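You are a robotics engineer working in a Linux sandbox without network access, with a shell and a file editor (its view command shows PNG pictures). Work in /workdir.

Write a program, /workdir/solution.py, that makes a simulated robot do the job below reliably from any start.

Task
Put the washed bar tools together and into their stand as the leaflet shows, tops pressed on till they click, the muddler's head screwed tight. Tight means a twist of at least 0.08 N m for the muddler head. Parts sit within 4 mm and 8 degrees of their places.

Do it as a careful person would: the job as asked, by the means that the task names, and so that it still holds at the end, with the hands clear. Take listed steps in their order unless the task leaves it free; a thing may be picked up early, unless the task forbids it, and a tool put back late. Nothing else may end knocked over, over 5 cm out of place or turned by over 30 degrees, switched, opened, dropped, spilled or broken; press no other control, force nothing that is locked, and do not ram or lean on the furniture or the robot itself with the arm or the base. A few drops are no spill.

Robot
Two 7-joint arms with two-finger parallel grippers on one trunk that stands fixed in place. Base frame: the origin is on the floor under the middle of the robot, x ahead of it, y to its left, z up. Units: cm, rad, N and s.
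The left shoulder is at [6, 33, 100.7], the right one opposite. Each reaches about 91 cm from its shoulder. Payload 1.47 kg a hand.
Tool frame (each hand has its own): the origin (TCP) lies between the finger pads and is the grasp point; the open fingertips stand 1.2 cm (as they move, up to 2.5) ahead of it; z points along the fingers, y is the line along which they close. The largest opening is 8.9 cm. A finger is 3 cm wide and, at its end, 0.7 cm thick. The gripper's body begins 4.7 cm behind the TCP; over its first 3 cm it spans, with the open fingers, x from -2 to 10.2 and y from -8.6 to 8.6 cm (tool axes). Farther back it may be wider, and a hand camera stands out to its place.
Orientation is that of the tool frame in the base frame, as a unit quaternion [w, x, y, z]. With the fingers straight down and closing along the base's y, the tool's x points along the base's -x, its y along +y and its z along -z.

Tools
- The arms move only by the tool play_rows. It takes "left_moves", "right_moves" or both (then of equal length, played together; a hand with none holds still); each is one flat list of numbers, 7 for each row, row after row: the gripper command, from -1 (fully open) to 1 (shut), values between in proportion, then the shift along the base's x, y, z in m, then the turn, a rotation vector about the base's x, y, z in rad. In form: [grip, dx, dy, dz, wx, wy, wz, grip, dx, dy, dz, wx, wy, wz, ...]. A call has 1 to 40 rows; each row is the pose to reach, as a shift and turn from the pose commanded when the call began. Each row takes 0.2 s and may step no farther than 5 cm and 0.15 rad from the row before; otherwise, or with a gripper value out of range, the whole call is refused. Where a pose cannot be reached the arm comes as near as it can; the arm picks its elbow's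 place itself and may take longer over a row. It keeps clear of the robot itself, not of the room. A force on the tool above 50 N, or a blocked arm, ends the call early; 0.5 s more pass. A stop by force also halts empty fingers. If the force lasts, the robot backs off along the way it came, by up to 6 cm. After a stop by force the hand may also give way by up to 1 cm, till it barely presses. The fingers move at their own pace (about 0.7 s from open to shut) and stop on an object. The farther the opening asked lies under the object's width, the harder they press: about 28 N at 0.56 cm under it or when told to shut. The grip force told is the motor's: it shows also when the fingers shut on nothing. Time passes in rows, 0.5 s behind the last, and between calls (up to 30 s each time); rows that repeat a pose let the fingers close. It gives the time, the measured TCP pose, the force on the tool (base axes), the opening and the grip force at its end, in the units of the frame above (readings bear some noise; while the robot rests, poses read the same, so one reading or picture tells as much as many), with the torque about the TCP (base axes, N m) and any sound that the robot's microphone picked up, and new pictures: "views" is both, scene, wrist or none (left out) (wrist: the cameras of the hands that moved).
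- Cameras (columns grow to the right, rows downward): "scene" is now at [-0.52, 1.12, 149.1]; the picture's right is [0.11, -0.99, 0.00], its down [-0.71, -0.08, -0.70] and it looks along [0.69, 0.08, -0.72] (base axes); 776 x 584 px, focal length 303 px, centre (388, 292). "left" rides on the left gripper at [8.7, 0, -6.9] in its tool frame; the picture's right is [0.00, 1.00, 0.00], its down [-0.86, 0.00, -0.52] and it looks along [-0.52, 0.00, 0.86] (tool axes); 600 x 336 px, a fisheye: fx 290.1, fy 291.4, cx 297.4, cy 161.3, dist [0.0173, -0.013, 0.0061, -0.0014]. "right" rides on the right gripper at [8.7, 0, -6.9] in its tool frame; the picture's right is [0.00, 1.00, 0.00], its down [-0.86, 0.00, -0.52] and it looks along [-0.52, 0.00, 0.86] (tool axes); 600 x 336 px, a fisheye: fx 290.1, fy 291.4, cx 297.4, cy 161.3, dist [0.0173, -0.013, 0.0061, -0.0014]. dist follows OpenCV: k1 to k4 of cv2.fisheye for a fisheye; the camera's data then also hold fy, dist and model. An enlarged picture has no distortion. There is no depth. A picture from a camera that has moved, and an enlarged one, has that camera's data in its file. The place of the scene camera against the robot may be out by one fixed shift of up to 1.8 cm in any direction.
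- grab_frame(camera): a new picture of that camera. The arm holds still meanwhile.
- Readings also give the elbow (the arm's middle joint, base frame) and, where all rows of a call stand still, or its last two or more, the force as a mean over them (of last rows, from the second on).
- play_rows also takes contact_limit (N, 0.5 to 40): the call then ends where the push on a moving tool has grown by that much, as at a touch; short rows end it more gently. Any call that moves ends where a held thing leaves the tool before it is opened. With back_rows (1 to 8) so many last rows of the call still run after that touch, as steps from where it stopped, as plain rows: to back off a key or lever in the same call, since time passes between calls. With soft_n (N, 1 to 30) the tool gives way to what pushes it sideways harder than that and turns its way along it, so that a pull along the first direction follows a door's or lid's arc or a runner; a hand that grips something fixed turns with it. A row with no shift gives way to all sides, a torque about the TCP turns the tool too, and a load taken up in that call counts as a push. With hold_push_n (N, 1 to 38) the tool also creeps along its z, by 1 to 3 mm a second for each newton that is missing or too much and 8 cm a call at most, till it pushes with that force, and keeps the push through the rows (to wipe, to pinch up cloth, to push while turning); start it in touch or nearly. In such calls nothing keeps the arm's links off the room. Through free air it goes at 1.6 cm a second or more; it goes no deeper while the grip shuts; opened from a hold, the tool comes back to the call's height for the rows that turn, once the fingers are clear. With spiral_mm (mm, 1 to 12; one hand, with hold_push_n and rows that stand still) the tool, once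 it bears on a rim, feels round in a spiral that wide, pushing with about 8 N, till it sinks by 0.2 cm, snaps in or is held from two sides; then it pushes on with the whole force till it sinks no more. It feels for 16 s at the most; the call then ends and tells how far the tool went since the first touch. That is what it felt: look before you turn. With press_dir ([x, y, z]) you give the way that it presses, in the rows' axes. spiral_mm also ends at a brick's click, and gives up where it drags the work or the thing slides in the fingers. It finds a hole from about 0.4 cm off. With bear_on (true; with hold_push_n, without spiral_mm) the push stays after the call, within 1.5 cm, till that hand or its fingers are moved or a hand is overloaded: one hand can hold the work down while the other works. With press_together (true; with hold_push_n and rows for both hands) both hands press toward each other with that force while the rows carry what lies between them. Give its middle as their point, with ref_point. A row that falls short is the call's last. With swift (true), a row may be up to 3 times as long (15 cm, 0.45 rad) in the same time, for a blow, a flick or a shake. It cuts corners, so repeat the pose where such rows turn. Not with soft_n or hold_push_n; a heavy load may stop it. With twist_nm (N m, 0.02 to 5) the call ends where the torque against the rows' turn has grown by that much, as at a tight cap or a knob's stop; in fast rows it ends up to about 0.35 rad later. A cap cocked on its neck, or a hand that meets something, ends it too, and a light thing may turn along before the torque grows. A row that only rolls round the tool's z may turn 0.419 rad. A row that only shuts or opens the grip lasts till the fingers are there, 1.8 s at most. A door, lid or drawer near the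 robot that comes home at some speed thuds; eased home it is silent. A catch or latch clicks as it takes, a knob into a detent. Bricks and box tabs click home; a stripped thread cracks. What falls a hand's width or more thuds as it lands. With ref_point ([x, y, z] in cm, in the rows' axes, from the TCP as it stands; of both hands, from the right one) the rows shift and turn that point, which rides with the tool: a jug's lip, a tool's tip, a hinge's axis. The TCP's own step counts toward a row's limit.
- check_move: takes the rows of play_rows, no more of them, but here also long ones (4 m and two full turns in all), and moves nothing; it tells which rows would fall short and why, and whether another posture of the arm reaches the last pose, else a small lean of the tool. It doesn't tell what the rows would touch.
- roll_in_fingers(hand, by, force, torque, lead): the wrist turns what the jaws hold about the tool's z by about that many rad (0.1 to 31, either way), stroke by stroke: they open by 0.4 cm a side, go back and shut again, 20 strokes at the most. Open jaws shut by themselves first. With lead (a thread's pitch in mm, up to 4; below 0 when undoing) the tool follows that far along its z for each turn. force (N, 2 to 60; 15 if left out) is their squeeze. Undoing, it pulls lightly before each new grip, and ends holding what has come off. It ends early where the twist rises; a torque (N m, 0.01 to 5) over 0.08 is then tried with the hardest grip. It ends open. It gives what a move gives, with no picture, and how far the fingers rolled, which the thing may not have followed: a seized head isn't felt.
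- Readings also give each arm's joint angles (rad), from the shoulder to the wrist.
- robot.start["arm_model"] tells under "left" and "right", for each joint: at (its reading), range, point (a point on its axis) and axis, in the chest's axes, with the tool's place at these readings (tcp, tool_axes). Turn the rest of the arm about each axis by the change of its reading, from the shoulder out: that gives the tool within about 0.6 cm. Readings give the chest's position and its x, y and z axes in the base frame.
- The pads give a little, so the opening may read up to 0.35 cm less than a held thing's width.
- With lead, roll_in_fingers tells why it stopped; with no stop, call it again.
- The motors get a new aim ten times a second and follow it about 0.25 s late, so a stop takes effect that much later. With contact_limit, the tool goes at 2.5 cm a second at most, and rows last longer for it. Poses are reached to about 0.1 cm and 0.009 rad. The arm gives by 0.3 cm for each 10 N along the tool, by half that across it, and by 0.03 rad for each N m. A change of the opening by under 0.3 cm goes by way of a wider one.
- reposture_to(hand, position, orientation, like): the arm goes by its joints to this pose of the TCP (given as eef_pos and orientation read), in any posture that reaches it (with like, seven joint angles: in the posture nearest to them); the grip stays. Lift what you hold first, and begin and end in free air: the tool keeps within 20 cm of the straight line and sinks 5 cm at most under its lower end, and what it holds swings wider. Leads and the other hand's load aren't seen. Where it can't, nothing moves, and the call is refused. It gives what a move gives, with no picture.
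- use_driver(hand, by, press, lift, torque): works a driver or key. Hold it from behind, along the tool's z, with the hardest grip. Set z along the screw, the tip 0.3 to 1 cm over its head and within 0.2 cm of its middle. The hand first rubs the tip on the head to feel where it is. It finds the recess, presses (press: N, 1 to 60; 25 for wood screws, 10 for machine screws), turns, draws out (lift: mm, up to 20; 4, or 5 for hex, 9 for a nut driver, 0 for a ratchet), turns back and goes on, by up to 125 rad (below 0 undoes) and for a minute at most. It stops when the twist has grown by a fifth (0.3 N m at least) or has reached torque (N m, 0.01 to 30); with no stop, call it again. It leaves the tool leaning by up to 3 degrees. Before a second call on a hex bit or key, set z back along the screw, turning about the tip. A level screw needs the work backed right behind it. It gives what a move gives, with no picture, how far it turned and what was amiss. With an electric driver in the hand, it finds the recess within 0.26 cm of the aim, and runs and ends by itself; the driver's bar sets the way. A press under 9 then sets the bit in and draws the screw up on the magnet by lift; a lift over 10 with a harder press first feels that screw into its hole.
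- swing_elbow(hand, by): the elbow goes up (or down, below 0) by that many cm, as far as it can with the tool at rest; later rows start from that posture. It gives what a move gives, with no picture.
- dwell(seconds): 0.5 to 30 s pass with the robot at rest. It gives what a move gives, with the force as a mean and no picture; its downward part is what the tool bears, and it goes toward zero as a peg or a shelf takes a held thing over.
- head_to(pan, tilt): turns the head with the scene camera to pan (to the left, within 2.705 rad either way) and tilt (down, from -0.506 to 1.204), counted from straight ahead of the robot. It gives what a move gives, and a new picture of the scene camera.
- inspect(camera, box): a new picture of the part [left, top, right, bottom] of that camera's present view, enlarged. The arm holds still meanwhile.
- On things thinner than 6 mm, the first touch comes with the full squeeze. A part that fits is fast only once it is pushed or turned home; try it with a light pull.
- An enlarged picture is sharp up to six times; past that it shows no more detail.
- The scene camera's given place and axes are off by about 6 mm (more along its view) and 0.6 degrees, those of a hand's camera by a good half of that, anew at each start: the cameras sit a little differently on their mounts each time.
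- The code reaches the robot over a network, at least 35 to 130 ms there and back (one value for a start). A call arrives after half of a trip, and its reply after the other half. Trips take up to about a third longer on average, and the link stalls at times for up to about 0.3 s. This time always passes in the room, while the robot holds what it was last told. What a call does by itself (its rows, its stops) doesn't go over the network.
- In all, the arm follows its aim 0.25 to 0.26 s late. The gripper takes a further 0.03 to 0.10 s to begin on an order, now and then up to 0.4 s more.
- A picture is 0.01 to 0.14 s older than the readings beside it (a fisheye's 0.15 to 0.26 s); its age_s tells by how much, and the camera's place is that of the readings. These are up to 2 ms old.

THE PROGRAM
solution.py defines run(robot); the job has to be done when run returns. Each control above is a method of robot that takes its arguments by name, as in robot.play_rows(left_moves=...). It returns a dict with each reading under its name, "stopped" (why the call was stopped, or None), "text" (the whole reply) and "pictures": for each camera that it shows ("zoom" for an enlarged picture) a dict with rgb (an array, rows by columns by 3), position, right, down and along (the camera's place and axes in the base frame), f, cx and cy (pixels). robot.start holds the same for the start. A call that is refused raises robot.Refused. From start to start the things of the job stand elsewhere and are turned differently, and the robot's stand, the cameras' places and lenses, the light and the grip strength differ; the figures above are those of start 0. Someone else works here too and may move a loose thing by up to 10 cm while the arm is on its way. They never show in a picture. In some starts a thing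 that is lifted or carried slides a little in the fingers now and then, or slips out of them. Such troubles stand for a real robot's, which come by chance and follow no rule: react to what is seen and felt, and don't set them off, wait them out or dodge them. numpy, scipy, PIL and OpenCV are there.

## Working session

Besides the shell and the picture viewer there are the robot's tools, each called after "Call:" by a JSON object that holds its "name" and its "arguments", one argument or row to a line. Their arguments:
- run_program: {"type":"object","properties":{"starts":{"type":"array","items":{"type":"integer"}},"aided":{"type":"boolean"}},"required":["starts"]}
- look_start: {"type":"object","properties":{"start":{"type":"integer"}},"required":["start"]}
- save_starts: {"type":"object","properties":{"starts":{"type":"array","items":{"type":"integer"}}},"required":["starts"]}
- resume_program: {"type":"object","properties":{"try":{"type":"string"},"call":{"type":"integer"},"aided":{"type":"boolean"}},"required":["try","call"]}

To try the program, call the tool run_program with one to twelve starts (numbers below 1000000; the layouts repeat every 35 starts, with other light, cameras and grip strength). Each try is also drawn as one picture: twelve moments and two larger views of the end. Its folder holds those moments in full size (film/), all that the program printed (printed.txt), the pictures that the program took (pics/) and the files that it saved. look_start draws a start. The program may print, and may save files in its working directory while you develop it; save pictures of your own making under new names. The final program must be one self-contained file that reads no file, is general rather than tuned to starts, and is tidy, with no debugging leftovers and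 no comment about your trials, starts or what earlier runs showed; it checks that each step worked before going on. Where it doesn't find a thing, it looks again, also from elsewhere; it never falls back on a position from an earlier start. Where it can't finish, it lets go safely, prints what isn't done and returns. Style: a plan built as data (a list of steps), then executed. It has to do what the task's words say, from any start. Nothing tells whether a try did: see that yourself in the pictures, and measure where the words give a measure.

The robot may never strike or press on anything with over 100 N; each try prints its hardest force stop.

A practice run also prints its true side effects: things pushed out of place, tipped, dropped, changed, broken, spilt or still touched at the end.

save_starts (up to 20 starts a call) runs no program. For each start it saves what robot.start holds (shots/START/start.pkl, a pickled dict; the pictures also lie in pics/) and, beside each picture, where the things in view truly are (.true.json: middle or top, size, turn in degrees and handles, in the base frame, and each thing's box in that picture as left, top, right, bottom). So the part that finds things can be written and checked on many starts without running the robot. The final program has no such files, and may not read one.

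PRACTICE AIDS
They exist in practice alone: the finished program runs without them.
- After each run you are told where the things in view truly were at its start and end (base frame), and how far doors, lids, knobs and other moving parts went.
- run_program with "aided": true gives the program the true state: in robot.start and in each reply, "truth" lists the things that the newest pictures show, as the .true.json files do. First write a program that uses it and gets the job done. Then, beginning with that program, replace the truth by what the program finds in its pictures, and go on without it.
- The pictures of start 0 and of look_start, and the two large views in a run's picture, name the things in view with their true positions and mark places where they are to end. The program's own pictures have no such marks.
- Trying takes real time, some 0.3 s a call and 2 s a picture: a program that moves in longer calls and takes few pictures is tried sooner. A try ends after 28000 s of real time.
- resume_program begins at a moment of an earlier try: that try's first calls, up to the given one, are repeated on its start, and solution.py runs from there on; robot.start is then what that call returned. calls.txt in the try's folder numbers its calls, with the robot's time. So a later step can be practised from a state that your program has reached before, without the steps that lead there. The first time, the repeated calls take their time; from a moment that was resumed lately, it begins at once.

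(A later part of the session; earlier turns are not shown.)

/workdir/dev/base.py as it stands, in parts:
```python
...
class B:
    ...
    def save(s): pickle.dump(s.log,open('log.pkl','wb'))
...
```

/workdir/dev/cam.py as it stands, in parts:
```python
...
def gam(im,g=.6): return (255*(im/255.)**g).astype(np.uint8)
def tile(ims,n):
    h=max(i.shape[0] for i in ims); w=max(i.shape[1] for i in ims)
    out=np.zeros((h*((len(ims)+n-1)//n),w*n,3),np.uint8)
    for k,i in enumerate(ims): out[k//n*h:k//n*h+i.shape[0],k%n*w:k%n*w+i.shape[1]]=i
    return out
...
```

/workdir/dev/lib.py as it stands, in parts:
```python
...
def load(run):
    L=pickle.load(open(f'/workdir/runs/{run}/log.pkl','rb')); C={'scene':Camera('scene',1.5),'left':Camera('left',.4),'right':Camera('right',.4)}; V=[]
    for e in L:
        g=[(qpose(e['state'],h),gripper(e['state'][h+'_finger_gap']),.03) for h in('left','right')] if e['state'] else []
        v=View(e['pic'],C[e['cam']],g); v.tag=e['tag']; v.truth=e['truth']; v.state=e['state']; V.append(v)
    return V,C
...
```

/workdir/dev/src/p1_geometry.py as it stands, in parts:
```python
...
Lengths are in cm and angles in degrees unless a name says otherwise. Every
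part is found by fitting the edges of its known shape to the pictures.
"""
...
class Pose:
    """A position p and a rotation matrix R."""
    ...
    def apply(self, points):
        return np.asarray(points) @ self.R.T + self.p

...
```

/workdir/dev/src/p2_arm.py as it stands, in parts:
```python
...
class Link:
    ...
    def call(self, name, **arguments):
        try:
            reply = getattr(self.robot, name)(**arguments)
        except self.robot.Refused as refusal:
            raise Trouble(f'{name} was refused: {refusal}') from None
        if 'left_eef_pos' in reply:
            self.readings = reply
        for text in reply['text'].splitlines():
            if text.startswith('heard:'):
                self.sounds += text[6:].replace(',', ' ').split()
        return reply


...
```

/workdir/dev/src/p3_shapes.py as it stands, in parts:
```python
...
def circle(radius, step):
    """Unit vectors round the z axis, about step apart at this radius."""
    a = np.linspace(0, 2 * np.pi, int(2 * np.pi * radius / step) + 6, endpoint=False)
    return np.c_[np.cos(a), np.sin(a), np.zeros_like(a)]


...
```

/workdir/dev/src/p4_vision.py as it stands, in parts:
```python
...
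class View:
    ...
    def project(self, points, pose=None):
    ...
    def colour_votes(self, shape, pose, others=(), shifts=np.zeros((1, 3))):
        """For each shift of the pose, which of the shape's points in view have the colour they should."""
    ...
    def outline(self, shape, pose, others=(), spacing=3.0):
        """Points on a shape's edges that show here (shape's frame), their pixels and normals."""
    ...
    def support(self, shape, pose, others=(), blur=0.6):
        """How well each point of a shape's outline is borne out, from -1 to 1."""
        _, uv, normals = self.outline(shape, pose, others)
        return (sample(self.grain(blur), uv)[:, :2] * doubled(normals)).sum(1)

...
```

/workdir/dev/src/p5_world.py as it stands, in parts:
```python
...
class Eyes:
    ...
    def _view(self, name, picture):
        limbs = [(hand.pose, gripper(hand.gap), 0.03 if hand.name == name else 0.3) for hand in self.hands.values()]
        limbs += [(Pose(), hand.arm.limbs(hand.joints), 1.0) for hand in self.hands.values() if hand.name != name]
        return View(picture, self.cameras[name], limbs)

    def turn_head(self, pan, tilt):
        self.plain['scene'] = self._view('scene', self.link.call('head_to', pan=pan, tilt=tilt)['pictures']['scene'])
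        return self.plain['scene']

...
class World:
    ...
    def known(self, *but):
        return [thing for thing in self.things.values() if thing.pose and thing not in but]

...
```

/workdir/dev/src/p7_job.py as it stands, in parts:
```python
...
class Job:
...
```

Call:
{"name": "run_program", "arguments": {
  "starts": [0,3,6,7,8],
  "aided": true
}}

```text
start 0: the program ran to its end; ended at 294 s after 197 calls; force stops 0; side effects: none; picture: runs/012_start0/film.png
truly, at the start (base frame, cm): brass shaker body middle [74.8, 28.6, 84.9], turned -86.0 degrees; bitters bottle middle [57.2, 33.4, 84.8], turned -75.0 degrees; wooden muddler handle middle [54.1, 17.4, 86.9], turned -72.0 degrees; large thimble measure middle [55.3, 1.9, 83.3], turned 49.0 degrees; small thimble measure middle [57.1, 9.2, 82.7], turned 44.0 degrees; brass stirrer middle [70.5, -18.2, 89.9], turned -98.0 degrees; brass stirrer middle [69.6, -25.2, 89.9], turned -98.0 degrees; cocktail pick middle [65.1, -17.6, 85.1], turned -98.0 degrees; cocktail pick middle [59.7, -16.8, 85.1], turned -98.0 degrees; cocktail pick middle [64.1, -24.5, 85.1], turned -98.0 degrees; cocktail pick middle [58.8, -23.8, 85.1], turned -98.0 degrees; julep strainer middle [76.0, -22.5, 87.6], turned -98.0 degrees; lemon reamer middle [53.3, -5.9, 86.3], turned -1.0 degrees; brass strainer top middle [66.2, 27.8, 82.5], turned 175.0 degrees; brass shaker cap middle [55.3, 22.9, 81.0], turned 91.0 degrees; muddler head middle [58.6, -8.3, 81.3], turned 62.0 degrees
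truly, at the end (base frame, cm): brass shaker body middle [74.8, 28.6, 84.9], turned -86.0 degrees; bitters bottle middle [57.2, 33.4, 84.8], turned -75.0 degrees; wooden muddler handle middle [54.1, 17.4, 86.9], turned -72.0 degrees; large thimble measure middle [55.3, 1.9, 83.3], turned 49.0 degrees; small thimble measure middle [57.1, 9.2, 82.7], turned 44.0 degrees; brass stirrer middle [70.5, -18.2, 89.9], turned -98.0 degrees; brass stirrer middle [77.5, -5.1, 90.2], turned -89.0 degrees; cocktail pick middle [65.1, -17.6, 85.1], turned -98.0 degrees; cocktail pick middle [59.7, -16.8, 85.1], turned -98.0 degrees; cocktail pick middle [64.1, -24.5, 85.1], turned -98.0 degrees; cocktail pick middle [58.8, -23.8, 85.1], turned -98.0 degrees; julep strainer middle [77.3, 6.8, 87.8], turned -90.0 degrees; lemon reamer middle [53.3, -5.9, 86.3], turned -1.0 degrees; brass strainer top middle [66.2, 27.8, 82.5], turned 175.0 degrees; brass shaker cap middle [55.3, 22.9, 81.0], turned 91.0 degrees; muddler head middle [58.6, -8.3, 81.3], turned 62.0 degrees
#0 ('stirrer 2', 'julep', 'stirrer 1')
#55 stirrer 2: no longer in place: stirrer 2
#169 stirrer 1: no longer in place: julep
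#177 stirrer 1: no longer in place: julep
#185 stirrer 1: no longer in place: julep
#193 stirrer 1: no longer in place: julep
#197 not done: put stirrer 1

start 3: the program ran to its end; ended at 177 s after 121 calls; force stops 0; side effects: none; picture: runs/012_start3/film.png
truly, at the start (base frame, cm): brass shaker body middle [61.2, 23.9, 84.9], turned 145.0 degrees; bitters bottle middle [65.2, 13.3, 84.8], turned -75.0 degrees; wooden muddler handle middle [54.8, 13.0, 86.9], turned -105.0 degrees; large thimble measure middle [44.9, 11.8, 83.3], turned 70.0 degrees; small thimble measure middle [49.8, -5.0, 82.7], turned 102.0 degrees; brass stirrer middle [62.2, -24.0, 89.9], turned -90.0 degrees; brass stirrer middle [62.2, -31.0, 89.9], turned -90.0 degrees; cocktail pick middle [56.7, -24.1, 85.1], turned -90.0 degrees; cocktail pick middle [51.3, -24.1, 85.1], turned -90.0 degrees; cocktail pick middle [56.7, -31.1, 85.1], turned -90.0 degrees; cocktail pick middle [51.3, -31.1, 85.1], turned -90.0 degrees; julep strainer middle [68.2, -27.5, 87.6], turned -90.0 degrees; lemon reamer middle [62.8, -40.2, 86.3], turned -178.0 degrees; brass strainer top middle [49.7, 25.2, 82.5], turned 167.0 degrees; brass shaker cap middle [49.4, -16.6, 81.0], turned 82.0 degrees; muddler head middle [47.9, 0.8, 81.3], turned -107.0 degrees
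truly, at the end (base frame, cm): brass shaker body middle [61.2, 23.9, 84.9], turned 145.0 degrees; bitters bottle middle [61.2, -3.3, 85.6], turned -90.0 degrees; wooden muddler handle middle [54.8, 13.0, 86.9], turned -105.0 degrees; large thimble measure middle [44.9, 11.8, 83.3], turned 70.0 degrees; small thimble measure middle [49.8, -5.0, 82.7], turned 102.0 degrees; brass stirrer middle [62.2, -24.0, 89.9], turned -90.0 degrees; brass stirrer middle [62.2, -31.0, 89.9], turned -90.0 degrees; cocktail pick middle [56.7, -23.9, 85.1], turned -90.0 degrees; cocktail pick middle [51.3, -23.9, 85.1], turned -90.0 degrees; cocktail pick middle [56.7, -30.9, 85.1], turned -90.0 degrees; cocktail pick middle [51.3, -30.9, 85.1], turned -90.0 degrees; julep strainer middle [68.2, -27.5, 87.6], turned -90.0 degrees; lemon reamer middle [62.8, -40.2, 86.3], turned -178.0 degrees; brass strainer top middle [49.7, 25.2, 82.5], turned 167.0 degrees; brass shaker cap middle [49.4, -16.6, 81.0], turned 82.0 degrees; muddler head middle [47.9, 0.8, 81.3], turned -107.0 degrees
#0 ('bottle', 'pourer')
#121 all done

start 6: the program ran to its end; ended at 462 s after 334 calls; force stops 0; side effects: none; picture: runs/012_start6/film.png
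truly, at the start (base frame, cm): brass shaker body middle [80.0, 31.2, 84.9], turned -29.0 degrees; bitters bottle middle [60.7, 32.2, 84.8], turned -27.0 degrees; wooden muddler handle middle [49.7, 12.7, 86.9], turned -115.0 degrees; large thimble measure middle [54.9, 2.7, 83.3], turned -179.0 degrees; small thimble measure middle [57.3, -33.7, 82.7], turned 96.0 degrees; brass stirrer middle [64.7, -19.1, 89.9], turned -88.0 degrees; brass stirrer middle [65.0, -26.1, 89.9], turned -88.0 degrees; cocktail pick middle [59.3, -19.3, 85.1], turned -88.0 degrees; cocktail pick middle [53.9, -19.5, 85.1], turned -88.0 degrees; cocktail pick middle [59.5, -26.3, 85.1], turned -88.0 degrees; cocktail pick middle [54.1, -26.5, 85.1], turned -88.0 degrees; julep strainer middle [70.8, -22.4, 87.6], turned -88.0 degrees; lemon reamer middle [49.4, -7.7, 86.3], turned -170.0 degrees; brass strainer top middle [52.1, 33.0, 82.5], turned -121.0 degrees; brass shaker cap middle [49.1, 7.1, 81.0], turned -88.0 degrees; muddler head middle [47.9, -0.6, 81.3], turned -122.0 degrees
truly, at the end (base frame, cm): brass shaker body middle [80.0, 31.2, 84.9], turned -29.0 degrees; bitters bottle middle [60.7, 32.2, 84.8], turned -27.0 degrees; wooden muddler handle middle [49.7, 12.7, 86.9], turned -115.0 degrees; large thimble measure middle [61.0, 10.1, 84.1], turned 159.0 degrees; small thimble measure middle [57.3, -33.7, 82.7], turned 96.0 degrees; brass stirrer middle [64.7, -19.1, 89.9], turned -88.0 degrees; brass stirrer middle [65.0, -26.1, 89.9], turned -88.0 degrees; cocktail pick middle [59.3, -19.3, 85.1], turned -88.0 degrees; cocktail pick middle [59.9, -0.4, 85.3], turned -71.0 degrees; cocktail pick middle [59.5, -26.3, 85.1], turned -88.0 degrees; cocktail pick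 middle [60.1, -4.0, 85.3], turned -128.0 degrees; julep strainer middle [70.8, -22.4, 87.6], turned -88.0 degrees; lemon reamer middle [49.4, -7.7, 86.3], turned -170.0 degrees; brass strainer top middle [52.1, 33.0, 82.5], turned -121.0 degrees; brass shaker cap middle [49.1, 7.1, 81.0], turned -88.0 degrees; muddler head middle [47.9, -0.6, 81.3], turned -122.0 degrees
#0 ('large thimble', 'pick 1', 'pick 2')
#85 no longer in place: large thimble
#113 large thimble: the large thimble is not in sight
#143 large thimble: the large thimble is not in sight
#173 large thimble: the large thimble is not in sight
#238 pick 1: the pick 1 is not where it was
#334 not done: put large thimble

start 7: the program ran to its end; ended at 259 s after 174 calls; force stops 0; side effects: none; picture: runs/012_start7/film.png
truly, at the start (base frame, cm): brass shaker body middle [74.2, 26.6, 84.9], turned 96.0 degrees; bitters bottle middle [76.0, 7.6, 84.8], turned -66.0 degrees; wooden muddler handle middle [59.8, 10.7, 86.9], turned -92.0 degrees; large thimble measure middle [65.1, 15.2, 83.3], turned 168.0 degrees; small thimble measure middle [55.5, -10.9, 82.7], turned 57.0 degrees; brass stirrer middle [69.9, -30.5, 89.9], turned -91.0 degrees; brass stirrer middle [69.8, -37.5, 89.9], turned -91.0 degrees; cocktail pick middle [64.4, -30.5, 85.1], turned -91.0 degrees; cocktail pick middle [59.0, -30.4, 85.1], turned -91.0 degrees; cocktail pick middle [64.4, -37.5, 85.1], turned -91.0 degrees; cocktail pick middle [59.0, -37.4, 85.1], turned -91.0 degrees; julep strainer middle [75.9, -34.0, 87.6], turned -91.0 degrees; lemon reamer middle [56.2, -46.0, 86.3], turned -93.0 degrees; brass strainer top middle [52.5, 20.8, 82.5], turned 8.0 degrees; brass shaker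 cap middle [55.1, 4.5, 81.0], turned -66.0 degrees; muddler head middle [54.5, -24.8, 81.3], turned 20.0 degrees
truly, at the end (base frame, cm): brass shaker body middle [74.5, -1.2, 85.7], turned 0.0 degrees; bitters bottle middle [76.0, 7.6, 84.8], turned -66.0 degrees; wooden muddler handle middle [59.8, 10.7, 86.9], turned -92.0 degrees; large thimble measure middle [65.1, 15.2, 83.3], turned 168.0 degrees; small thimble measure middle [55.5, -10.9, 82.7], turned 57.0 degrees; brass stirrer middle [69.9, -30.5, 89.9], turned -91.0 degrees; brass stirrer middle [69.8, -37.5, 89.9], turned -91.0 degrees; cocktail pick middle [64.4, -30.5, 85.1], turned -91.0 degrees; cocktail pick middle [59.0, -30.4, 85.1], turned -91.0 degrees; cocktail pick middle [64.4, -37.5, 85.1], turned -91.0 degrees; cocktail pick middle [59.0, -37.4, 85.1], turned -91.0 degrees; julep strainer middle [75.9, -34.0, 87.6], turned -91.0 degrees; lemon reamer middle [56.2, -46.0, 86.3], turned -93.0 degrees; brass strainer top middle [74.5, -1.2, 92.3], turned -4.0 degrees; brass shaker cap middle [74.5, -1.2, 94.5], turned -127.0 degrees; muddler head middle [54.5, -24.8, 81.3], turned 20.0 degrees
#0 ('body', 'top', 'cap')
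#131 cap: the cap is not where it was
#174 all done

start 8: the program ran to its end; ended at 554 s after 347 calls; force stops 0; side effects: none; picture: runs/012_start8/film.png
truly, at the start (base frame, cm): brass shaker body middle [65.1, 25.1, 84.9], turned 87.0 degrees; bitters bottle middle [63.3, 17.2, 84.8], turned -158.0 degrees; wooden muddler handle middle [46.4, 7.4, 86.9], turned -125.0 degrees; large thimble measure middle [53.3, 21.2, 83.3], turned -135.0 degrees; small thimble measure middle [53.9, -35.4, 82.7], turned -137.0 degrees; brass stirrer middle [60.6, -21.0, 89.9], turned -95.0 degrees; brass stirrer middle [60.1, -27.9, 89.9], turned -95.0 degrees; cocktail pick middle [55.2, -20.6, 85.1], turned -95.0 degrees; cocktail pick middle [49.8, -20.2, 85.1], turned -95.0 degrees; cocktail pick middle [54.6, -27.6, 85.1], turned -95.0 degrees; cocktail pick middle [49.2, -27.1, 85.1], turned -95.0 degrees; julep strainer middle [66.3, -24.9, 87.6], turned -95.0 degrees; lemon reamer middle [44.9, -11.4, 86.3], turned -26.0 degrees; brass strainer top middle [54.1, 30.4, 82.5], turned -106.0 degrees; brass shaker cap middle [45.7, 30.9, 81.0], turned -48.0 degrees; muddler head middle [62.5, 35.5, 81.3], turned -67.0 degrees
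truly, at the end (base frame, cm): brass shaker body middle [65.1, 25.1, 84.9], turned 87.0 degrees; bitters bottle middle [63.3, 17.2, 84.8], turned -158.0 degrees; wooden muddler handle middle [61.2, -4.8, 87.7], turned -161.0 degrees; large thimble measure middle [53.3, 21.2, 83.3], turned -135.0 degrees; small thimble measure middle [53.9, -35.4, 82.7], turned -137.0 degrees; brass stirrer middle [60.6, -21.0, 89.9], turned -95.0 degrees; brass stirrer middle [60.1, -27.9, 89.9], turned -95.0 degrees; cocktail pick middle [55.2, -20.6, 85.1], turned -95.0 degrees; cocktail pick middle [49.8, -20.2, 85.1], turned -95.0 degrees; cocktail pick middle [54.6, -27.6, 85.1], turned -95.0 degrees; cocktail pick middle [49.2, -27.1, 85.1], turned -95.0 degrees; julep strainer middle [66.3, -24.9, 87.6], turned -95.0 degrees; lemon reamer middle [61.3, -10.4, 87.1], turned -33.0 degrees; brass strainer top middle [54.1, 30.4, 82.5], turned -106.0 degrees; brass shaker cap middle [45.7, 30.9, 81.0], turned -48.0 degrees; muddler head middle [61.2, -4.8, 94.7], turned 166.0 degrees
#0 ('reamer', 'handle', 'head')
#162 head: no longer in place: handle
#198 head: no longer in place: handle
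#234 head: no longer in place: handle
#347 all done
```

```bash
cd /workdir/runs; for s in 0 3 7; do echo == $s; grep -v '^      ' 012_start$s/trace.txt | cut -c1-230; done
```

```text
== 0
#0 t0 PRINT ('stirrer 2', 'julep', 'stirrer 1')
#51 t63 identify missing [] (71s)
#51 t63 survey 
#51 t63 transfer stirrer 2 right p33 h-7 r1.5 o2.4 -> right p33 h0 r1.6 o2.4 (0s)
#55 t98 PRINT stirrer 2: no longer in place: stirrer 2
#59 t103 identify missing [] (0s)
#59 t103 transfer stirrer 2 right p33 h-8 r1.5 o2.4 -> right p33 h0 r1.6 o2.4 (0s)
#67 t112 confirm stirrer 2 [69.55 -25.11 80.60] tilt 0.7 yaw -8 score 0.59 TRUE d[-0.02 -0.03  0.05] yaw -8.0 {'tilt': 0} stand [71.22  6.8 ] (4s)
#70 t118 close_on stirrer 2 gap 0.60 of 0.56 F[0.4 0.6 1.4] (2s)
#76 t127 in hand stirrer 2 [77.34 -5.55 84.93] tilt 0.3 yaw 0 moved [ 0.04 -0.11 -0.02] score 0.83 n1 TRUE d[ 0.03 -0.   -0.02] yaw 0.0 {'tilt': 0}
#85 t140    play_rows right {'contact_limit': 3} [] stopped in row 27 (right hand): the force on the tool changed by as much as was asked; the [76.69, -5.42, 93.17] F [-0.2, -0.2, -0.5] T [-0.01, 0.0, 0.01] g 0.6
#85 t140 lower stirrer 2 True short 0.08 off [0.04 0.04] (9s)
#90 t143 confirm stirrer 2 [77.30 -5.33 80.73] tilt 0.3 yaw -1 score 0.40 TRUE d[-0.22 -0.19 -0.12] yaw 1.0 {'tilt': 3} stand [71.21  6.76] (4s)
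#94 t149 transfer julep right p46 h38 r1.1 o2.9 -> right p46 h48 r1.5 o2.3 (5s)
#102 t165 confirm julep [75.92 -22.53 80.60] tilt 0.4 yaw -7 score 0.76 TRUE d[-0.03 -0.04 -0.  ] yaw -8.0 {'tilt': 0} stand [71.21  6.76] (4s)
#105 t170 close_on julep gap 1.18 of 1.14 F[-0.3 -0.1  0.9] (1s)
#115 t184 in hand julep [77.14 6.83 84.94] tilt 0.4 yaw -1 moved [-0.12  0.01 -0.05] score 0.49 n43 TRUE d[-0.12 -0.09 -0.06] yaw -1.0 {'tilt': 0}
#120 t192    play_rows right {'contact_limit': 3} [] stopped in row 6 (right hand): the force on the tool changed by as much as was asked; the  [76.51, 5.99, 90.69] F [-0.7, -0.2, 0.4] T [-0.03, -0.03, 0.02] g 1.18
#120 t192 lower julep False short 3.20 off [-0.    0.01] (3s)
#127 t198 in hand julep [77.16 6.79 84.97] tilt 0.2 yaw 0 moved [-0.04  0.02 -0.01] score 0.50 n43 TRUE d[-0.13 -0.03 -0.03] yaw 0.0 {'tilt': 0}
#130 t204    play_rows right {'contact_limit': 3} [] stopped in row 6 (right hand): the force on the tool changed by as much as was asked; the  [76.54, 6.0, 90.7] F [0.4, -0.2, 0.7] T [-0.04, 0.02, 0.0] g 1.18
#130 t204 lower julep False short 3.20 off [0.01 0.01] (3s)
#135 t208 in hand julep [77.22 6.76 85.00] tilt 0.4 yaw -0 moved [0.   0.01 0.01] score 0.55 n7 TRUE d[-0.18  0.01 -0.1 ] yaw 0.0 {'tilt': 0}
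#140 t213    play_rows right {'contact_limit': 3} [] stopped in row 5 (right hand): the force on the tool changed by as much as was asked; the  [76.77, 6.0, 90.69] F [-0.6, -0.1, 1.5] T [0.01, -0.01, 0.01] g 1.18
#140 t213 lower julep False short 3.20 off [0.24 0.07] (3s)
#148 t219 in hand julep [77.24 6.81 85.16] tilt 0.1 yaw 0 moved [-0.    0.01  0.23] score 0.55 n43 TRUE d[-0.15 -0.01  0.16] yaw 0.0 {'tilt': 0}
#156 t233    play_rows right {'contact_limit': 3} [] stopped in row 26 (right hand): the force on the tool changed by as much as was asked; the [76.36, 5.95, 87.49] F [-0.7, 0.6, 0.4] T [0.0, -0.03, 0.02] g 1.18
#156 t233 lower julep True short 0.23 off [-0.13  0.01] (10s)
#161 t237 confirm julep [77.25 6.74 80.73] tilt 0.6 yaw 0 score 0.79 TRUE d[-0.06  0.02 -0.07] yaw 0.0 {'tilt': 0} stand [71.23  6.8 ] (6s)
#165 t244 transfer stirrer 1 right p33 h-14 r1.6 o2.4 -> right p33 h-6 r1.6 o2.4 (0s)
#169 t252 PRINT stirrer 1: no longer in place: julep
#173 t258 identify missing [] (0s)
#173 t258 transfer stirrer 1 right p33 h-14 r1.6 o2.4 -> right p33 h-6 r1.6 o2.4 (0s)
#177 t265 PRINT stirrer 1: no longer in place: julep
#181 t271 identify missing [] (0s)
#181 t271 transfer stirrer 1 right p33 h-14 r1.6 o2.4 -> right p33 h-6 r1.6 o2.4 (0s)
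#185 t278 PRINT stirrer 1: no longer in place: julep
#189 t282 identify missing [] (0s)
#189 t282 transfer stirrer 1 right p33 h-14 r1.6 o2.4 -> right p33 h-6 r1.6 o2.4 (0s)
#193 t289 PRINT stirrer 1: no longer in place: julep
#197 t294 identify missing [] (0s)
#197 t294 PRINT not done: put stirrer 1
#197 t294 real time 550 s
== 3
#0 t0 PRINT ('bottle', 'pourer')
#51 t59 identify missing [] (63s)
#51 t59 survey 
#51 t59 transfer bottle left p30 h-18 r1.6 o3.9 -> left p30 h-33 r1.6 o3.9 (0s)
#59 t99 confirm bottle [65.24 13.31 80.00] tilt 0.0 yaw 0 score 0.76 TRUE d[0.04 0.01 0.  ] yaw 15.0 {'tilt': 0} stand [61.2  -3.21] (4s)
#62 t104 close_on bottle gap 2.08 of 2.10 F[-0.6  0.4  0.4] (2s)
#68 t110 in hand bottle [61.19 -3.24 85.06] tilt 0.5 yaw -15 moved [ 0.   -0.03  0.11] score 0.82 n1 TRUE d[ 0.03 -0.06  0.06] yaw 0.0 {'tilt': 0}
#76 t122    play_rows left {'contact_limit': 3} [] stopped in row 25 (left hand): the force on the tool changed by as much as was asked; the  [60.84, -2.96, 91.51] F [1.1, -0.1, 0.0] T [0.0, 0.06, -0.03] g 2.08
#76 t122 lower bottle True short 0.18 off [ 0.01 -0.05] (9s)
#81 t124 confirm bottle [61.21 -3.27 80.74] tilt 0.2 yaw -15 score 0.78 TRUE d[ 0.01 -0.08 -0.06] yaw 0.0 {'tilt': 0} stand [61.23 -3.24] (4s)
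#85 t131 transfer pourer right p21 h13 r1.4 o3.8 -> right p20 h28 r1.6 o3.8 (0s)
#93 t140 confirm pourer [46.19 -23.93 82.20] tilt 0.7 yaw -0 score 0.75  stand [61.23 -3.24] (4s)
#96 t146 close_on pourer gap 2.07 of 2.04 F[ 0.4 -0.7  0.1] (2s)
#103 t155 in hand pourer [61.06 -3.19 91.26] tilt 2.6 yaw 15 moved [-0.13  0.04 -0.07] score 0.48 n43 
#111 t167    play_rows right {'contact_limit': 3} ['heard: snap'] stopped in row 16 (right hand): the force on the tool changed by as much as was asked; the [61.15, -3.21, 93.55] F [-0.8, 0.4, 0.3] T [0.1, 0.08, 0.01] g 2.07
#111 t167 lower pourer True short 0.01 off [-0.08  0.05] (6s)
#117 t171 confirm pourer [61.24 -3.15 88.74] tilt 1.5 yaw 15 score 0.73  stand [61.17 -3.15] (5s)
#121 t177 PRINT all done
#121 t177 real time 343 s
== 7
#0 t0 PRINT ('body', 'top', 'cap')
#51 t66 identify missing [] (65s)
#51 t66 survey 
#51 t66 transfer body left p30 h70 r1.3 o6.9 -> left p30 h-26 r1.6 o7.5 (0s)
#59 t106 confirm body [74.24 26.62 80.00] tilt 0.0 yaw 0 score 0.81 TRUE d[0.04 0.02 0.  ] yaw 186.0 {'tilt': 0} stand [71.22 -8.19] (4s)
#63 t113 close_on body gap 5.51 of 5.68 F[ 0.5 -0.5  0.7] (2s)
#73 t125 in hand body [74.64 -0.97 84.90] tilt 0.4 yaw -96 moved [ 0.05  0.05 -0.08] score 0.74 n1 TRUE d[ 0.01  0.02 -0.1 ] yaw 90.0 {'tilt': 0}
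#78 t135    play_rows left {'contact_limit': 3} [] stopped in row 25 (left hand): the force on the tool changed by as much as was asked; the  [74.46, -1.0, 90.04] F [0.3, 0.1, 0.3] T [0.0, -0.02, -0.01] g 5.51
#78 t135 lower body True short 0.03 off [-0.04 -0.02] (9s)
#83 t138 confirm body [74.52 -1.04 80.72] tilt 0.2 yaw -96 score 0.62 TRUE d[ 0.01 -0.03 -0.08] yaw 90.0 {'tilt': 0} stand [71.23 -8.21] (4s)
#87 t145 transfer top left p25 h-15 r1.6 o4.3 -> left p25 h-26 r1.6 o4.3 (1s)
#95 t154 confirm top [52.53 20.79 80.00] tilt 0.0 yaw 0 score 0.75 TRUE d[ 0.03 -0.01  0.05] yaw 98.0 {'tilt': 0} stand [71.23 -8.21] (4s)
#99 t159 close_on top gap 2.54 of 2.54 F[-0.3 -0.1  0.4] (2s)
#107 t170 in hand top [74.50 -0.98 91.56] tilt 1.1 yaw -11 moved [-0.04  0.04  0.05] score 0.61 n7 TRUE d[0.04 0.01 0.01] yaw 86.0 {'tilt': 0}
#113 t178    play_rows left {'contact_limit': 3} ['heard: snap'] stopped in row 11 (left hand): the force on the tool changed by as much as was asked; the  [74.31, -1.13, 96.51] F [0.2, 0.4, -1.5] T [0.08, -0.15, -0.03] g 2.54
#113 t178 lower top True short 0.15 off [-0.04 -0.14] (5s)
#119 t182 confirm top [74.42 -1.09 89.62] tilt 2.6 yaw -11 score 0.75 TRUE d[ 0.02  0.05 -0.13] yaw 86.0 {'tilt': 0} stand [71.24 -8.21] (4s)
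#123 t188 transfer cap left p25 h-15 r1.6 o5.0 -> left p25 h-26 r1.6 o5.0 (0s)
#131 t200 PRINT cap: the cap is not where it was
#135 t206 identify missing [] (1s)
#135 t206 transfer cap left p35 h22 r1.5 o5.0 -> left p35 h-26 r1.6 o5.0 (1s)
#143 t219 confirm cap [54.46 12.28 80.00] tilt 0.0 yaw 0 score 0.69 TRUE d[ 0.06 -0.02  0.05] yaw 11.0 {'tilt': 0} stand [71.24 -8.21] (4s)
#148 t226 close_on cap gap 3.13 of 3.20 F[0.4 0.5 0.1] (2s)
#158 t238 in hand cap [74.49 -1.11 95.75] tilt 1.0 yaw -48 moved [-0.03  0.05 -0.06] score 0.69 n7 TRUE d[-0.03 -0.01 -0.1 ] yaw -37.0 {'tilt': 0}
#163 t245    play_rows left {'contact_limit': 3} [] stopped in row 14 (left hand): the force on the tool changed by as much as was asked; the  [73.98, -0.86, 96.86] F [-0.8, -0.1, 0.4] T [0.03, 0.01, 0.0] g 3.14
#163 t245 lower cap True short 0.16 off [-0.04  0.04] (7s)
#164 t248    play_rows left {'hold_push_n': 14} ['heard: snap']  [74.09, -0.92, 96.74] F [-2.4, 1.5, 13.6] T [-0.01, -0.01, 0.0] g 3.14
#170 t252 confirm cap [74.54 -1.13 93.32] tilt 3.8 yaw -48 score 0.74 TRUE d[ 0.1   0.06 -0.13] yaw -37.0 {'tilt': 0} stand [71.24 -8.21] (5s)
#174 t259 PRINT all done
#174 t259 real time 484 s
```

```bash
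cd /workdir/runs; for s in 6 8; do echo == $s; grep -v '^      ' 012_start$s/trace.txt | cut -c1-200 | sed 's/the force on the tool changed by as much as was asked//'; done; ls 012_start8/pics | head; ls 012_start8/pics | wc -l; du -sh 012_start8
```

```text
== 6
#0 t0 PRINT ('large thimble', 'pick 1', 'pick 2')
#51 t60 identify missing [] (41s)
#51 t60 survey 
#51 t60 transfer large thimble left p30 h-17 r1.6 o5.2 -> left p30 h-38 r1.6 o5.2 (0s)
#59 t99 confirm large thimble [54.92 2.64 80.00] tilt 0.0 yaw 0 score 0.87 TRUE d[ 0.02 -0.06  0.  ] yaw -89.0 {'tilt': 0} stand [66.22  1.71] (4s)
#63 t105 close_on large thimble gap 3.31 of 3.40 F[-0.1  0.1  0.2] (2s)
#73 t114 in hand large thimble [60.96 9.91 84.90] tilt 0.2 yaw -21 moved [-0.07 -0.03  0.01] score 0.78 n1 TRUE d[-0.03 -0.09 -0.  ] yaw 249.0 {'tilt': 0}
#76 t121    play_rows left {'contact_limit': 3} [] stopped in row 26 (left hand): ; the  [60.83, 10.26, 87.65] F [0.3, -0.4, -0.6] T [-0.03, -0.05,
#76 t121 lower large thimble True short 0.03 off [0.04 0.08] (10s)
#81 t124 confirm large thimble [61.07 10.04 80.76] tilt 0.1 yaw -21 score 0.38 TRUE d[ 0.07 -0.07 -0.04] yaw 249.0 {'tilt': 0} stand [66.22  1.74] (4s)
#85 t130 PRINT no longer in place: large thimble
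#85 t130 identify missing ['large thimble'] (1s)
#99 t148 identify missing ['large thimble'] (3s)
#113 t167 identify missing ['large thimble'] (3s)
#113 t167 PRINT large thimble: the large thimble is not in sight
#115 t167 identify missing ['large thimble'] (1s)
#129 t188 identify missing ['large thimble'] (3s)
#143 t207 identify missing ['large thimble'] (3s)
#143 t207 PRINT large thimble: the large thimble is not in sight
#145 t207 identify missing ['large thimble'] (1s)
#159 t227 identify missing ['large thimble'] (2s)
#173 t246 identify missing ['large thimble'] (3s)
#173 t246 PRINT large thimble: the large thimble is not in sight
#175 t246 identify missing ['large thimble'] (1s)
#189 t268 identify missing ['large thimble'] (3s)
#203 t287 identify missing ['large thimble'] (2s)
#203 t287 transfer pick 1 right p34 h14 r1.6 o2.9 -> right p33 h31 r1.6 o2.9 (0s)
#211 t297 confirm pick 1 [54.00 -19.41 80.60] tilt 1.7 yaw 2 score 0.62 TRUE d[-0.01  0.02 -0.  ] yaw 2.0 {'tilt': 2} stand [66.22  1.74] (4s)
#215 t302 close_on pick 1 gap 1.18 of 1.14 F[-0.1 -0.2  0.6] (1s)
#221 t310 in hand pick 1 [59.98 -0.30 85.31] tilt 1.3 yaw 19 moved [ 0.   -0.01  0.34] score 0.73 n1 TRUE d[0.06 0.06 0.31] yaw 19.0 {'tilt': 1}
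#232 t324    play_rows right {'contact_limit': 3} [] stopped in row 25 (right hand): ; the [59.42, -0.51, 90.39] F [0.7, 0.9, 0.3] T [0.0, 0.02, -0
#232 t324 lower pick 1 True short 0.38 off [-0.02  0.09] (8s)
#233 t326    play_rows right {'contact_limit': 7} [] stopped in row 5 (right hand): ; the  [59.46, -0.48, 90.39] F [0.6, 0.3, -0.3] T [-0.02, -0.01
#238 t329 PRINT pick 1: the pick 1 is not where it was
#242 t334 identify missing ['large thimble'] (1s)
#256 t354 identify missing ['large thimble'] (3s)
#270 t372 identify missing ['large thimble'] (3s)
#270 t372 transfer pick 2 left p25 h-52 r1.6 o2.9 -> left p25 h-94 r1.2 o2.9 (2s)
#278 t387 confirm pick 2 [54.24 -26.46 80.60] tilt 1.5 yaw 2 score 0.69 TRUE d[ 0.05 -0.04 -0.  ] yaw 2.0 {'tilt': 2} stand [66.2   1.79] (4s)
#281 t392 close_on pick 2 gap 1.14 of 1.14 F[-0.6 -0.4 -0.3] (2s)
#291 t404 in hand pick 2 [59.96 -3.83 84.54] tilt 0.7 yaw -38 moved [-0.02 -0.   -0.42] score 0.56 n7 TRUE d[-0.02 -0.08 -0.46] yaw -37.0 {'tilt': 0}
#297 t415    play_rows left {'contact_limit': 3} [] stopped in row 28 (left hand): ; the  [60.07, -3.93, 90.43] F [0.3, 0.8, 0.5] T [0.02, 0.0, 0.0
#297 t415 lower pick 2 True short -0.39 off [0.04 0.05] (10s)
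#302 t418 confirm pick 2 [60.04 -3.95 80.76] tilt 1.6 yaw -38 score 0.48 TRUE d[ 0.   -0.05 -0.04] yaw -38.0 {'tilt': 4} stand [66.23  1.7 ] (4s)
#306 t424 identify missing ['large thimble'] (1s)
#320 t442 identify missing ['large thimble'] (2s)
#334 t462 identify missing ['large thimble'] (3s)
#334 t462 PRINT not done: put large thimble
#334 t462 real time 779 s
== 8
#0 t0 PRINT ('reamer', 'handle', 'head')
#51 t61 identify missing [] (59s)
#51 t61 survey 
#51 t61 transfer reamer right p30 h29 r1.6 o5.0 -> right p30 h22 r1.6 o4.4 (0s)
#59 t98 confirm reamer [44.94 -11.46 80.00] tilt 0.0 yaw 0 score 0.58 TRUE d[ 0.04 -0.06  0.  ] yaw 64.0 {'tilt': 0} stand [61.21  1.8 ] (4s)
#63 t104 close_on reamer gap 3.33 of 3.24 F[ 0.2 -0.6 -0.7] (1s)
#73 t114 in hand reamer [61.19 -10.37 85.01] tilt 0.5 yaw -7 moved [-0.07  0.08  0.1 ] score 0.58 n7 TRUE d[0.05 0.01 0.11] yaw 57.0 {'tilt': 1}
#79 t124    play_rows right {'contact_limit': 3} [] stopped in row 26 (right hand): ; the [60.92, -10.54, 90.96] F [-0.3, 0.2, -0.1] T [0.01, -0.01
#79 t124 lower reamer True short 0.21 off [0.03 0.04] (8s)
#84 t127 confirm reamer [61.27 -10.35 80.69] tilt 0.4 yaw -7 score 0.48 TRUE d[ 0.1  -0.08 -0.11] yaw 57.0 {'tilt': 0} stand [61.18  1.78] (4s)
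#88 t133 transfer handle left p30 h-32 r1.6 o4.0 -> left p30 h-64 r1.6 o4.0 (0s)
#96 t144 confirm handle [46.29 7.34 80.00] tilt 0.0 yaw 0 score 0.84 TRUE d[-0.11 -0.06  0.  ] yaw -35.0 {'tilt': 0} stand [61.18  1.78] (4s)
#100 t149 close_on handle gap 2.20 of 2.20 F[-0.5 -0.1  0.6] (1s)
#108 t158 in hand handle [61.26 -4.62 84.90] tilt 0.2 yaw -32 moved [ 0.05  0.02 -0.05] score 0.69 n7 TRUE d[-0.06 -0.04 -0.1 ] yaw -68.0 {'tilt': 1}
#114 t168    play_rows left {'contact_limit': 3} [] stopped in row 26 (left hand): ; the  [61.04, -4.26, 92.76] F [0.2, -0.1, -0.2] T [0.01, 0.0, -
#114 t168 lower handle True short 0.06 off [0.03 0.07] (8s)
#119 t171 confirm handle [61.25 -4.57 80.69] tilt 0.2 yaw -32 score 0.83 TRUE d[-0.06  0.01 -0.11] yaw -68.0 {'tilt': 0} stand [61.16  1.78] (4s)
#123 t177 transfer head left p14 h93 r0.6 o4.5 -> left p14 h-34 r1.6 o4.5 (1s)
#131 t188 confirm head [62.64 35.43 80.00] tilt 0.0 yaw 0 score 0.45 TRUE d[ 0.14 -0.07 -0.02] yaw 23.0 {'tilt': 0} stand [61.16  1.78] (4s)
#134 t192 close_on head gap 2.67 of 2.70 F[-0.4 -0.1 -0.4] (2s)
#144 t204 in hand head [61.15 -4.63 95.22] tilt 1.3 yaw -127 moved [-0.09 -0.06 -0.25] score 0.51 n7 TRUE d[-0.13 -0.05 -0.3 ] yaw 259.0 {'tilt': 0}
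#149 t211    play_rows left {'contact_limit': 3} [] stopped in row 13 (left hand): ; the  [61.53, -4.76, 97.2] F [-0.3, -1.1, 0.7] T [-0.01, 0.01, 
#149 t211 lower head True short -0.12 off [ 0.01 -0.03] (6s)
#154 t214 confirm head [61.28 -4.78 93.59] tilt 6.5 yaw -127 score 0.57 TRUE d[-0.13  0.01 -0.14] yaw 259.0 {'tilt': 0} stand [61.13  1.81] (5s)
#158 t220 screwing left p88 h0 r1.1 o3.4 arc 0 | right p15 h25 r1.1 o4.5 arc 90 (1s)
#162 t232 PRINT head: no longer in place: handle
#166 t243 identify missing ['handle'] (1s)
#180 t259 identify missing ['handle'] (3s)
#194 t278 identify missing [] (3s)
#194 t278 screwing left p88 h0 r1.0 o3.4 arc 0 | right p15 h25 r1.1 o4.5 arc 90 (1s)
#198 t292 PRINT head: no longer in place: handle
#202 t302 identify missing ['handle'] (1s)
#216 t319 identify missing ['handle'] (3s)
#230 t340 identify missing [] (3s)
#230 t340 screwing left p88 h0 r1.0 o3.4 arc 0 | right p15 h25 r1.1 o4.5 arc 90 (1s)
#234 t354 PRINT head: no longer in place: handle
#238 t363 identify missing ['handle'] (2s)
#252 t379 identify missing ['handle'] (3s)
#266 t399 identify missing [] (3s)
#266 t399 screwing left p82 h0 r1.0 o3.4 arc 0 | right p15 h25 r1.1 o4.5 arc 90 (2s)
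#274 t413 confirm handle [61.42 -4.80 80.00] tilt 0.0 yaw 0 score 0.55 TRUE d[ 0.12 -0.1  -0.8 ] yaw -67.0 {'tilt': 0} stand [61.17  1.68] (4s)
#277 t418 close_on handle gap 2.15 of 2.20 F[0.3 3.9 1.5] (2s)
#285 t428 confirm head [61.47 -4.79 93.59] tilt 4.9 yaw -127 score 0.58 TRUE d[-0.03  0.05 -0.24] yaw 259.0 {'tilt': 1} stand [61.17  1.68] (5s)
#288 t432 close_on head gap 2.79 of 2.70 F[ 1.1 -1.8  1.3] (2s)
#289 t435    play_rows right {'twist_nm': 0.15} []  [62.03, -4.7, 97.16] F [-2.1, -2.7, 2.8] T [0.05, 0.0, 0.01] g 2.77
#292 t440 close_on head gap 2.81 of 2.70 F[ 1.7 -2.1  1.1] (2s)
#293 t444    play_rows right {'twist_nm': 0.15} []  [62.04, -4.67, 97.09] F [-2.1, -2.2, 0.5] T [0.23, -0.01, 0.02] g 2.76
#296 t449 close_on head gap 2.81 of 2.70 F[ 1.  -1.7  1.9] (2s)
#297 t452    play_rows right {'twist_nm': 0.15} []  [62.01, -4.64, 97.19] F [-4.4, -1.8, 3.3] T [0.05, 0.11, 0.02] g 2.76
#300 t458 close_on head gap 2.82 of 2.70 F[ 1.2 -2.7  1.9] (2s)
#301 t461    play_rows right {'twist_nm': 0.15} []  [62.06, -4.73, 97.2] F [-2.3, -1.9, 3.1] T [0.03, 0.0, 0.02] g 2.76
#304 t466 close_on head gap 2.80 of 2.70 F[ 1.  -0.8 -0.2] (2s)
#305 t470    play_rows right {'twist_nm': 0.15} []  [62.02, -4.75, 97.09] F [-1.6, -1.9, 0.5] T [0.15, -0.09, 0.03] g 2.75
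#308 t475 close_on head gap 2.78 of 2.70 F[ 1.8 -1.7  1. ] (2s)
#309 t478    play_rows right {'twist_nm': 0.15} []  [62.1, -4.79, 97.23] F [-1.4, -3.8, 3.5] T [-0.04, 0.03, 0.05] g 2.72
#312 t484 close_on head gap 2.82 of 2.70 F[ 0.5 -2.1  1. ] (2s)
#313 t487    play_rows right {'twist_nm': 0.15} []  [62.03, -4.69, 97.15] F [-3.5, -2.5, 2.6] T [0.0, 0.01, -0.02] g 2.73
#316 t494 close_on head gap 2.75 of 2.70 F[ 1.8 -1.2  2.7] (2s)
#317 t497    play_rows right {'twist_nm': 0.15} []  [62.06, -4.78, 97.12] F [-2.2, -2.3, 2.7] T [-0.02, -0.01, 0.0] g 2.7
#320 t502 close_on head gap 2.80 of 2.70 F[ 1.  -1.4  0.9] (2s)
#321 t506    play_rows right {'twist_nm': 0.15} []  [61.97, -4.72, 97.05] F [-0.8, -2.3, 1.2] T [0.07, -0.01, 0.01] g 2.79
#324 t511 close_on head gap 2.77 of 2.70 F[ 1.6 -1.5  2. ] (2s)
#325 t514    play_rows right {'twist_nm': 0.15} []  [62.03, -4.82, 97.1] F [-0.3, -2.1, 1.8] T [-0.04, 0.04, 0.02] g 2.71
#328 t520 close_on head gap 2.80 of 2.70 F[ 0.7 -2.1  1.4] (2s)
#329 t523    play_rows right {'twist_nm': 0.15} []  [62.02, -4.78, 97.11] F [-0.8, -3.4, 3.4] T [-0.01, -0.01, 0.03] g 2.77
#332 t528 close_on head gap 2.75 of 2.70 F[ 1.  -1.5  0.6] (2s)
#333 t532    play_rows right {'twist_nm': 0.15} [] stopped in row 13 (right hand): the torque grew by the amount asked; the commanded pose is [61.95, -4.76, 97.08] F [-0.4, -1.3, 0.1] T [0.01, 0.01, 0
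#347 t554 PRINT all done
#347 t554 real time 1019 s
000_left.json
000_left.png
000_right.json
000_right.png
000_scene.json
000_scene.png
004_scene.json
004_scene.png
005_zoom.json
005_zoom.png
176
40M	012_start8
```

```bash
cd /workdir/runs; for s in 0 3 6 7 8; do echo $s $(stat -c '%y' 012_start$s/pics/000_left.png 012_start$s/pics/005_zoom.png 012_start$s/trace.txt 012_start$s/film.png 012_start$s/solution.py| cut -c12-19); done; ls -la --time-style=full-iso /tmp/var; ls 012_start8; ls 012_start8/pics | sed -n 10,30p; sed -n 330,347p 012_start8/calls.txt
```

```text
0 00:00:00 00:00:00 22:22:26 00:00:00 22:13:14
3 00:00:00 00:00:00 22:19:00 00:00:00 22:13:14
6 00:00:00 00:00:00 22:27:05 00:00:00 22:14:04
7 00:00:00 00:00:00 22:21:19 00:00:00 22:13:13
8 00:00:00 00:00:00 22:30:15 00:00:00 22:13:14
total 28
drwxr-xr-x 7 agent agent 4096 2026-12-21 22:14:05.999143077 +0000 .
drwxrwxrwt 5 root  root  4096 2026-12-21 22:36:08.243143077 +0000 ..
drwxr-xr-x 2 agent agent 4096 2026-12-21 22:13:16.055143077 +0000 0
drwxr-xr-x 2 agent agent 4096 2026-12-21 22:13:16.783143077 +0000 1
drwxr-xr-x 2 agent agent 4096 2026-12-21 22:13:16.967143077 +0000 2
drwxr-xr-x 2 agent agent 4096 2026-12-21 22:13:17.155143077 +0000 3
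drwxr-xr-x 2 agent agent 4096 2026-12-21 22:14:05.999143077 +0000 4
calls.txt
film
film.png
log.pkl
pics
printed.txt
solution.py
trace.txt
005_zoom.png
006_zoom.json
006_zoom.png
010_left.json
010_left.png
013_left.json
013_left.png
017_left.json
017_left.png
020_left.json
020_left.png
024_zoom.json
024_zoom.png
027_zoom.json
027_zoom.png
031_zoom.json
031_zoom.png
037_right.json
037_right.png
040_right.json
040_right.png
330 524.0 s play_rows
331 527.1 s play_rows
332 528.1 s play_rows
333 531.7 s play_rows
334 532.6 s play_rows
335 533.6 s play_rows
336 534.8 s play_rows
337 535.7 s play_rows
338 536.7 s play_rows
339 540.0 s play_rows
340 544.2 s play_rows
341 545.0 s reposture_to
342 546.0 s play_rows
343 546.9 s play_rows
344 552.0 s play_rows
345 553.6 s reposture_to
346 553.6 s inspect
347 553.7 s inspect
```

```bash
cd /workdir/dev; cat > rp.py <<'E'
from lib import *
import os
class Rec:
    """Replays a logged try: job.link.call returns the recorded replies."""
    class Refused(Exception): pass
    def __init__(s,run):
        s.dir=f'/workdir/runs/{run}'; d=pickle.load(open(s.dir+'/log.pkl','rb')); s.log=d['log']; s.end=d['end']; s.start=s.withpics(d['start'],0); s.n=0
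        s.job=Job(s); s.w=s.job.world
        n=[i for i,e in enumerate(s.log) if e['name']=='head_to'][0]+1; s.at(n-1); s.job.eyes.turn_head(0,0)
    def withpics(s,r,n):
        r=dict(r); r['pictures']={c:dict(p,rgb=cv2.imread(f'{s.dir}/pics/{n:03d}_{c}.png')[...,::-1].copy()) for c,p in r['pictures'].items()}; return r
    def __getattr__(s,name):
        def f(**k):
            e=s.log[s.n]; s.n+=1; assert e['name']==name,(s.n,e['name'],name); return s.withpics(e['reply'],s.n)
        return f
    def at(s,n):
        """State just before call n+1."""
        s.n=n; j=s.job; sn=s.log[n]['snap'] if n<len(s.log) else s.end; P=lambda p:p and Pose(*p)
        for k,p in sn['things'].items(): j.world[k].pose=P(p)
        for k,p in sn['mounts'].items(): j.eyes.cameras[k].mount=P(p)
        for h in j.hands:
            l,ho,aim=sn['hands'][h.name]; h.load=l and j.world[l]; h.hold=P(ho); h.aim=P(aim)
        j.link.readings=next((e['reply'] for e in s.log[:n][::-1] if 'left_eef_pos' in e['reply']),s.start)
        return j
    def view(s,n):
        """The view of call n (state must be set by at())."""
        e=s.log[n-1]; r=s.withpics(e['reply'],n); old=s.job.link.readings
        s.job.link.readings=next((e['reply'] for e in s.log[:n][::-1] if 'left_eef_pos' in e['reply']),s.start)
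        v=s.job.eyes._view(e['args'].get('camera','scene'),list(r['pictures'].values())[0]); s.job.link.readings=old; v.truth=r.get('truth'); v.n=n; return v
    def pics(s): return [i+1 for i,e in enumerate(s.log) if e['reply']['pictures']]
def sup(v,t,others,n=300,pad=1.25,pose=None):
    pose=pose or t.pose; uv=v.project(pose.apply(t.shape.skin)); uv=np.clip(uv,-20,v.size+20); c=(uv.min(0)+uv.max(0))/2; h=(uv.max(0)-uv.min(0)).max()/2*pad+3; sc=n/2/h
    M=np.array([[sc,0,n/2-sc*c[0]],[0,sc,n/2-sc*c[1]]]); im=cv2.warpAffine(gam(np.clip(v.rgb,0,255),.7),M,(n,n),flags=cv2.INTER_CUBIC)
    o=[x for x in others if x is not t]; s=v.support(t.shape,pose,o)
    for u,a in zip(v.outline(t.shape,pose,o)[1]*sc+M[:,2],s): cv2.circle(im,(int(u[0]*16),int(u[1]*16)),12,(0,255,0) if a>.4 else (255,0,255),-1,cv2.LINE_AA,4)
    cv=v.colour_votes(t.shape,pose,o)
    cv2.putText(im,'%s #%s e%.2f n%d c%d/%d'%(t.name,getattr(v,'n',''),s.mean() if len(s) else 0,len(s),cv.sum(),cv.size),(2,12),0,.42,(255,255,0)); return im
E
cat > v2.py <<'E'
from rp import *
ims=[]
def show(run,items):
    R=Rec(run)
    for st,ns,name in items:
        R.at(st)
        for n in ns: ims.append(sup(R.view(n),R.w[name],R.w.known(),390))
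show('012_start0',[(54,[55],'stirrer 2'),(168,[169],'julep'),(115,[114,115],'julep'),(90,[89,90],'stirrer 2')])
show('012_start6',[(81,[80,81],'large thimble'),(221,[220,221],'pick 1'),(237,[237,238],'pick 1')])
show('012_start8',[(161,[162],'handle'),(144,[143,144],'head')])
show('012_start3',[(103,[102],'pourer')])
save(tile(ims,4))
E
python3 v2.py
```

```text
[ WARN:0@0.934] global loadsave.cpp:275 findDecoder imread_('/workdir/runs/012_start0/pics/003_scene.png'): can't open/read file: check file path/integrity
Traceback (most recent call last):
  File "/workdir/dev/v2.py", line 8, in <module>
    show('012_start0',[(54,[55],'stirrer 2'),(168,[169],'julep'),(115,[114,115],'julep'),(90,[89,90],'stirrer 2')])
    ~~~~^^^^^^^^^^^^^^^^^^^^^^^^^^^^^^^^^^^^^^^^^^^^^^^^^^^^^^^^^^^^^^^^^^^^^^^^^^^^^^^^^^^^^^^^^^^^^^^^^^^^^^^^^^^
  File "/workdir/dev/v2.py", line 4, in show
    R=Rec(run)
  File "/workdir/dev/rp.py", line 9, in __init__
    n=[i for i,e in enumerate(s.log) if e['name']=='head_to'][0]+1; s.at(n-1); s.job.eyes.turn_head(0,0)
                                                                               ~~~~~~~~~~~~~~~~~~~~^^^^^
  File "/workdir/dev/src/p5_world.py", line 48, in turn_head
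    self.plain['scene'] = self._view('scene', self.link.call('head_to', pan=pan, tilt=tilt)['pictures']['scene'])
                                              ~~~~~~~~~~~~~~^^^^^^^^^^^^^^^^^^^^^^^^^^^^^^^
  File "/workdir/dev/src/p2_arm.py", line 100, in call
    reply = getattr(self.robot, name)(**arguments)
  File "/workdir/dev/rp.py", line 14, in f
    e=s.log[s.n]; s.n+=1; assert e['name']==name,(s.n,e['name'],name); return s.withpics(e['reply'],s.n)
                                                                              ~~~~~~~~~~^^^^^^^^^^^^^^^^
  File "/workdir/dev/rp.py", line 11, in withpics
    r=dict(r); r['pictures']={c:dict(p,rgb=cv2.imread(f'{s.dir}/pics/{n:03d}_{c}.png')[...,::-1].copy()) for c,p in r['pictures'].items()}; return r
                                           ~~~~~~~~~~~~~~~~~~~~~~~~~~~~~~~~~~~~~~~~~~~^^^^^^^^^^
TypeError: 'NoneType' object is not subscriptable
```

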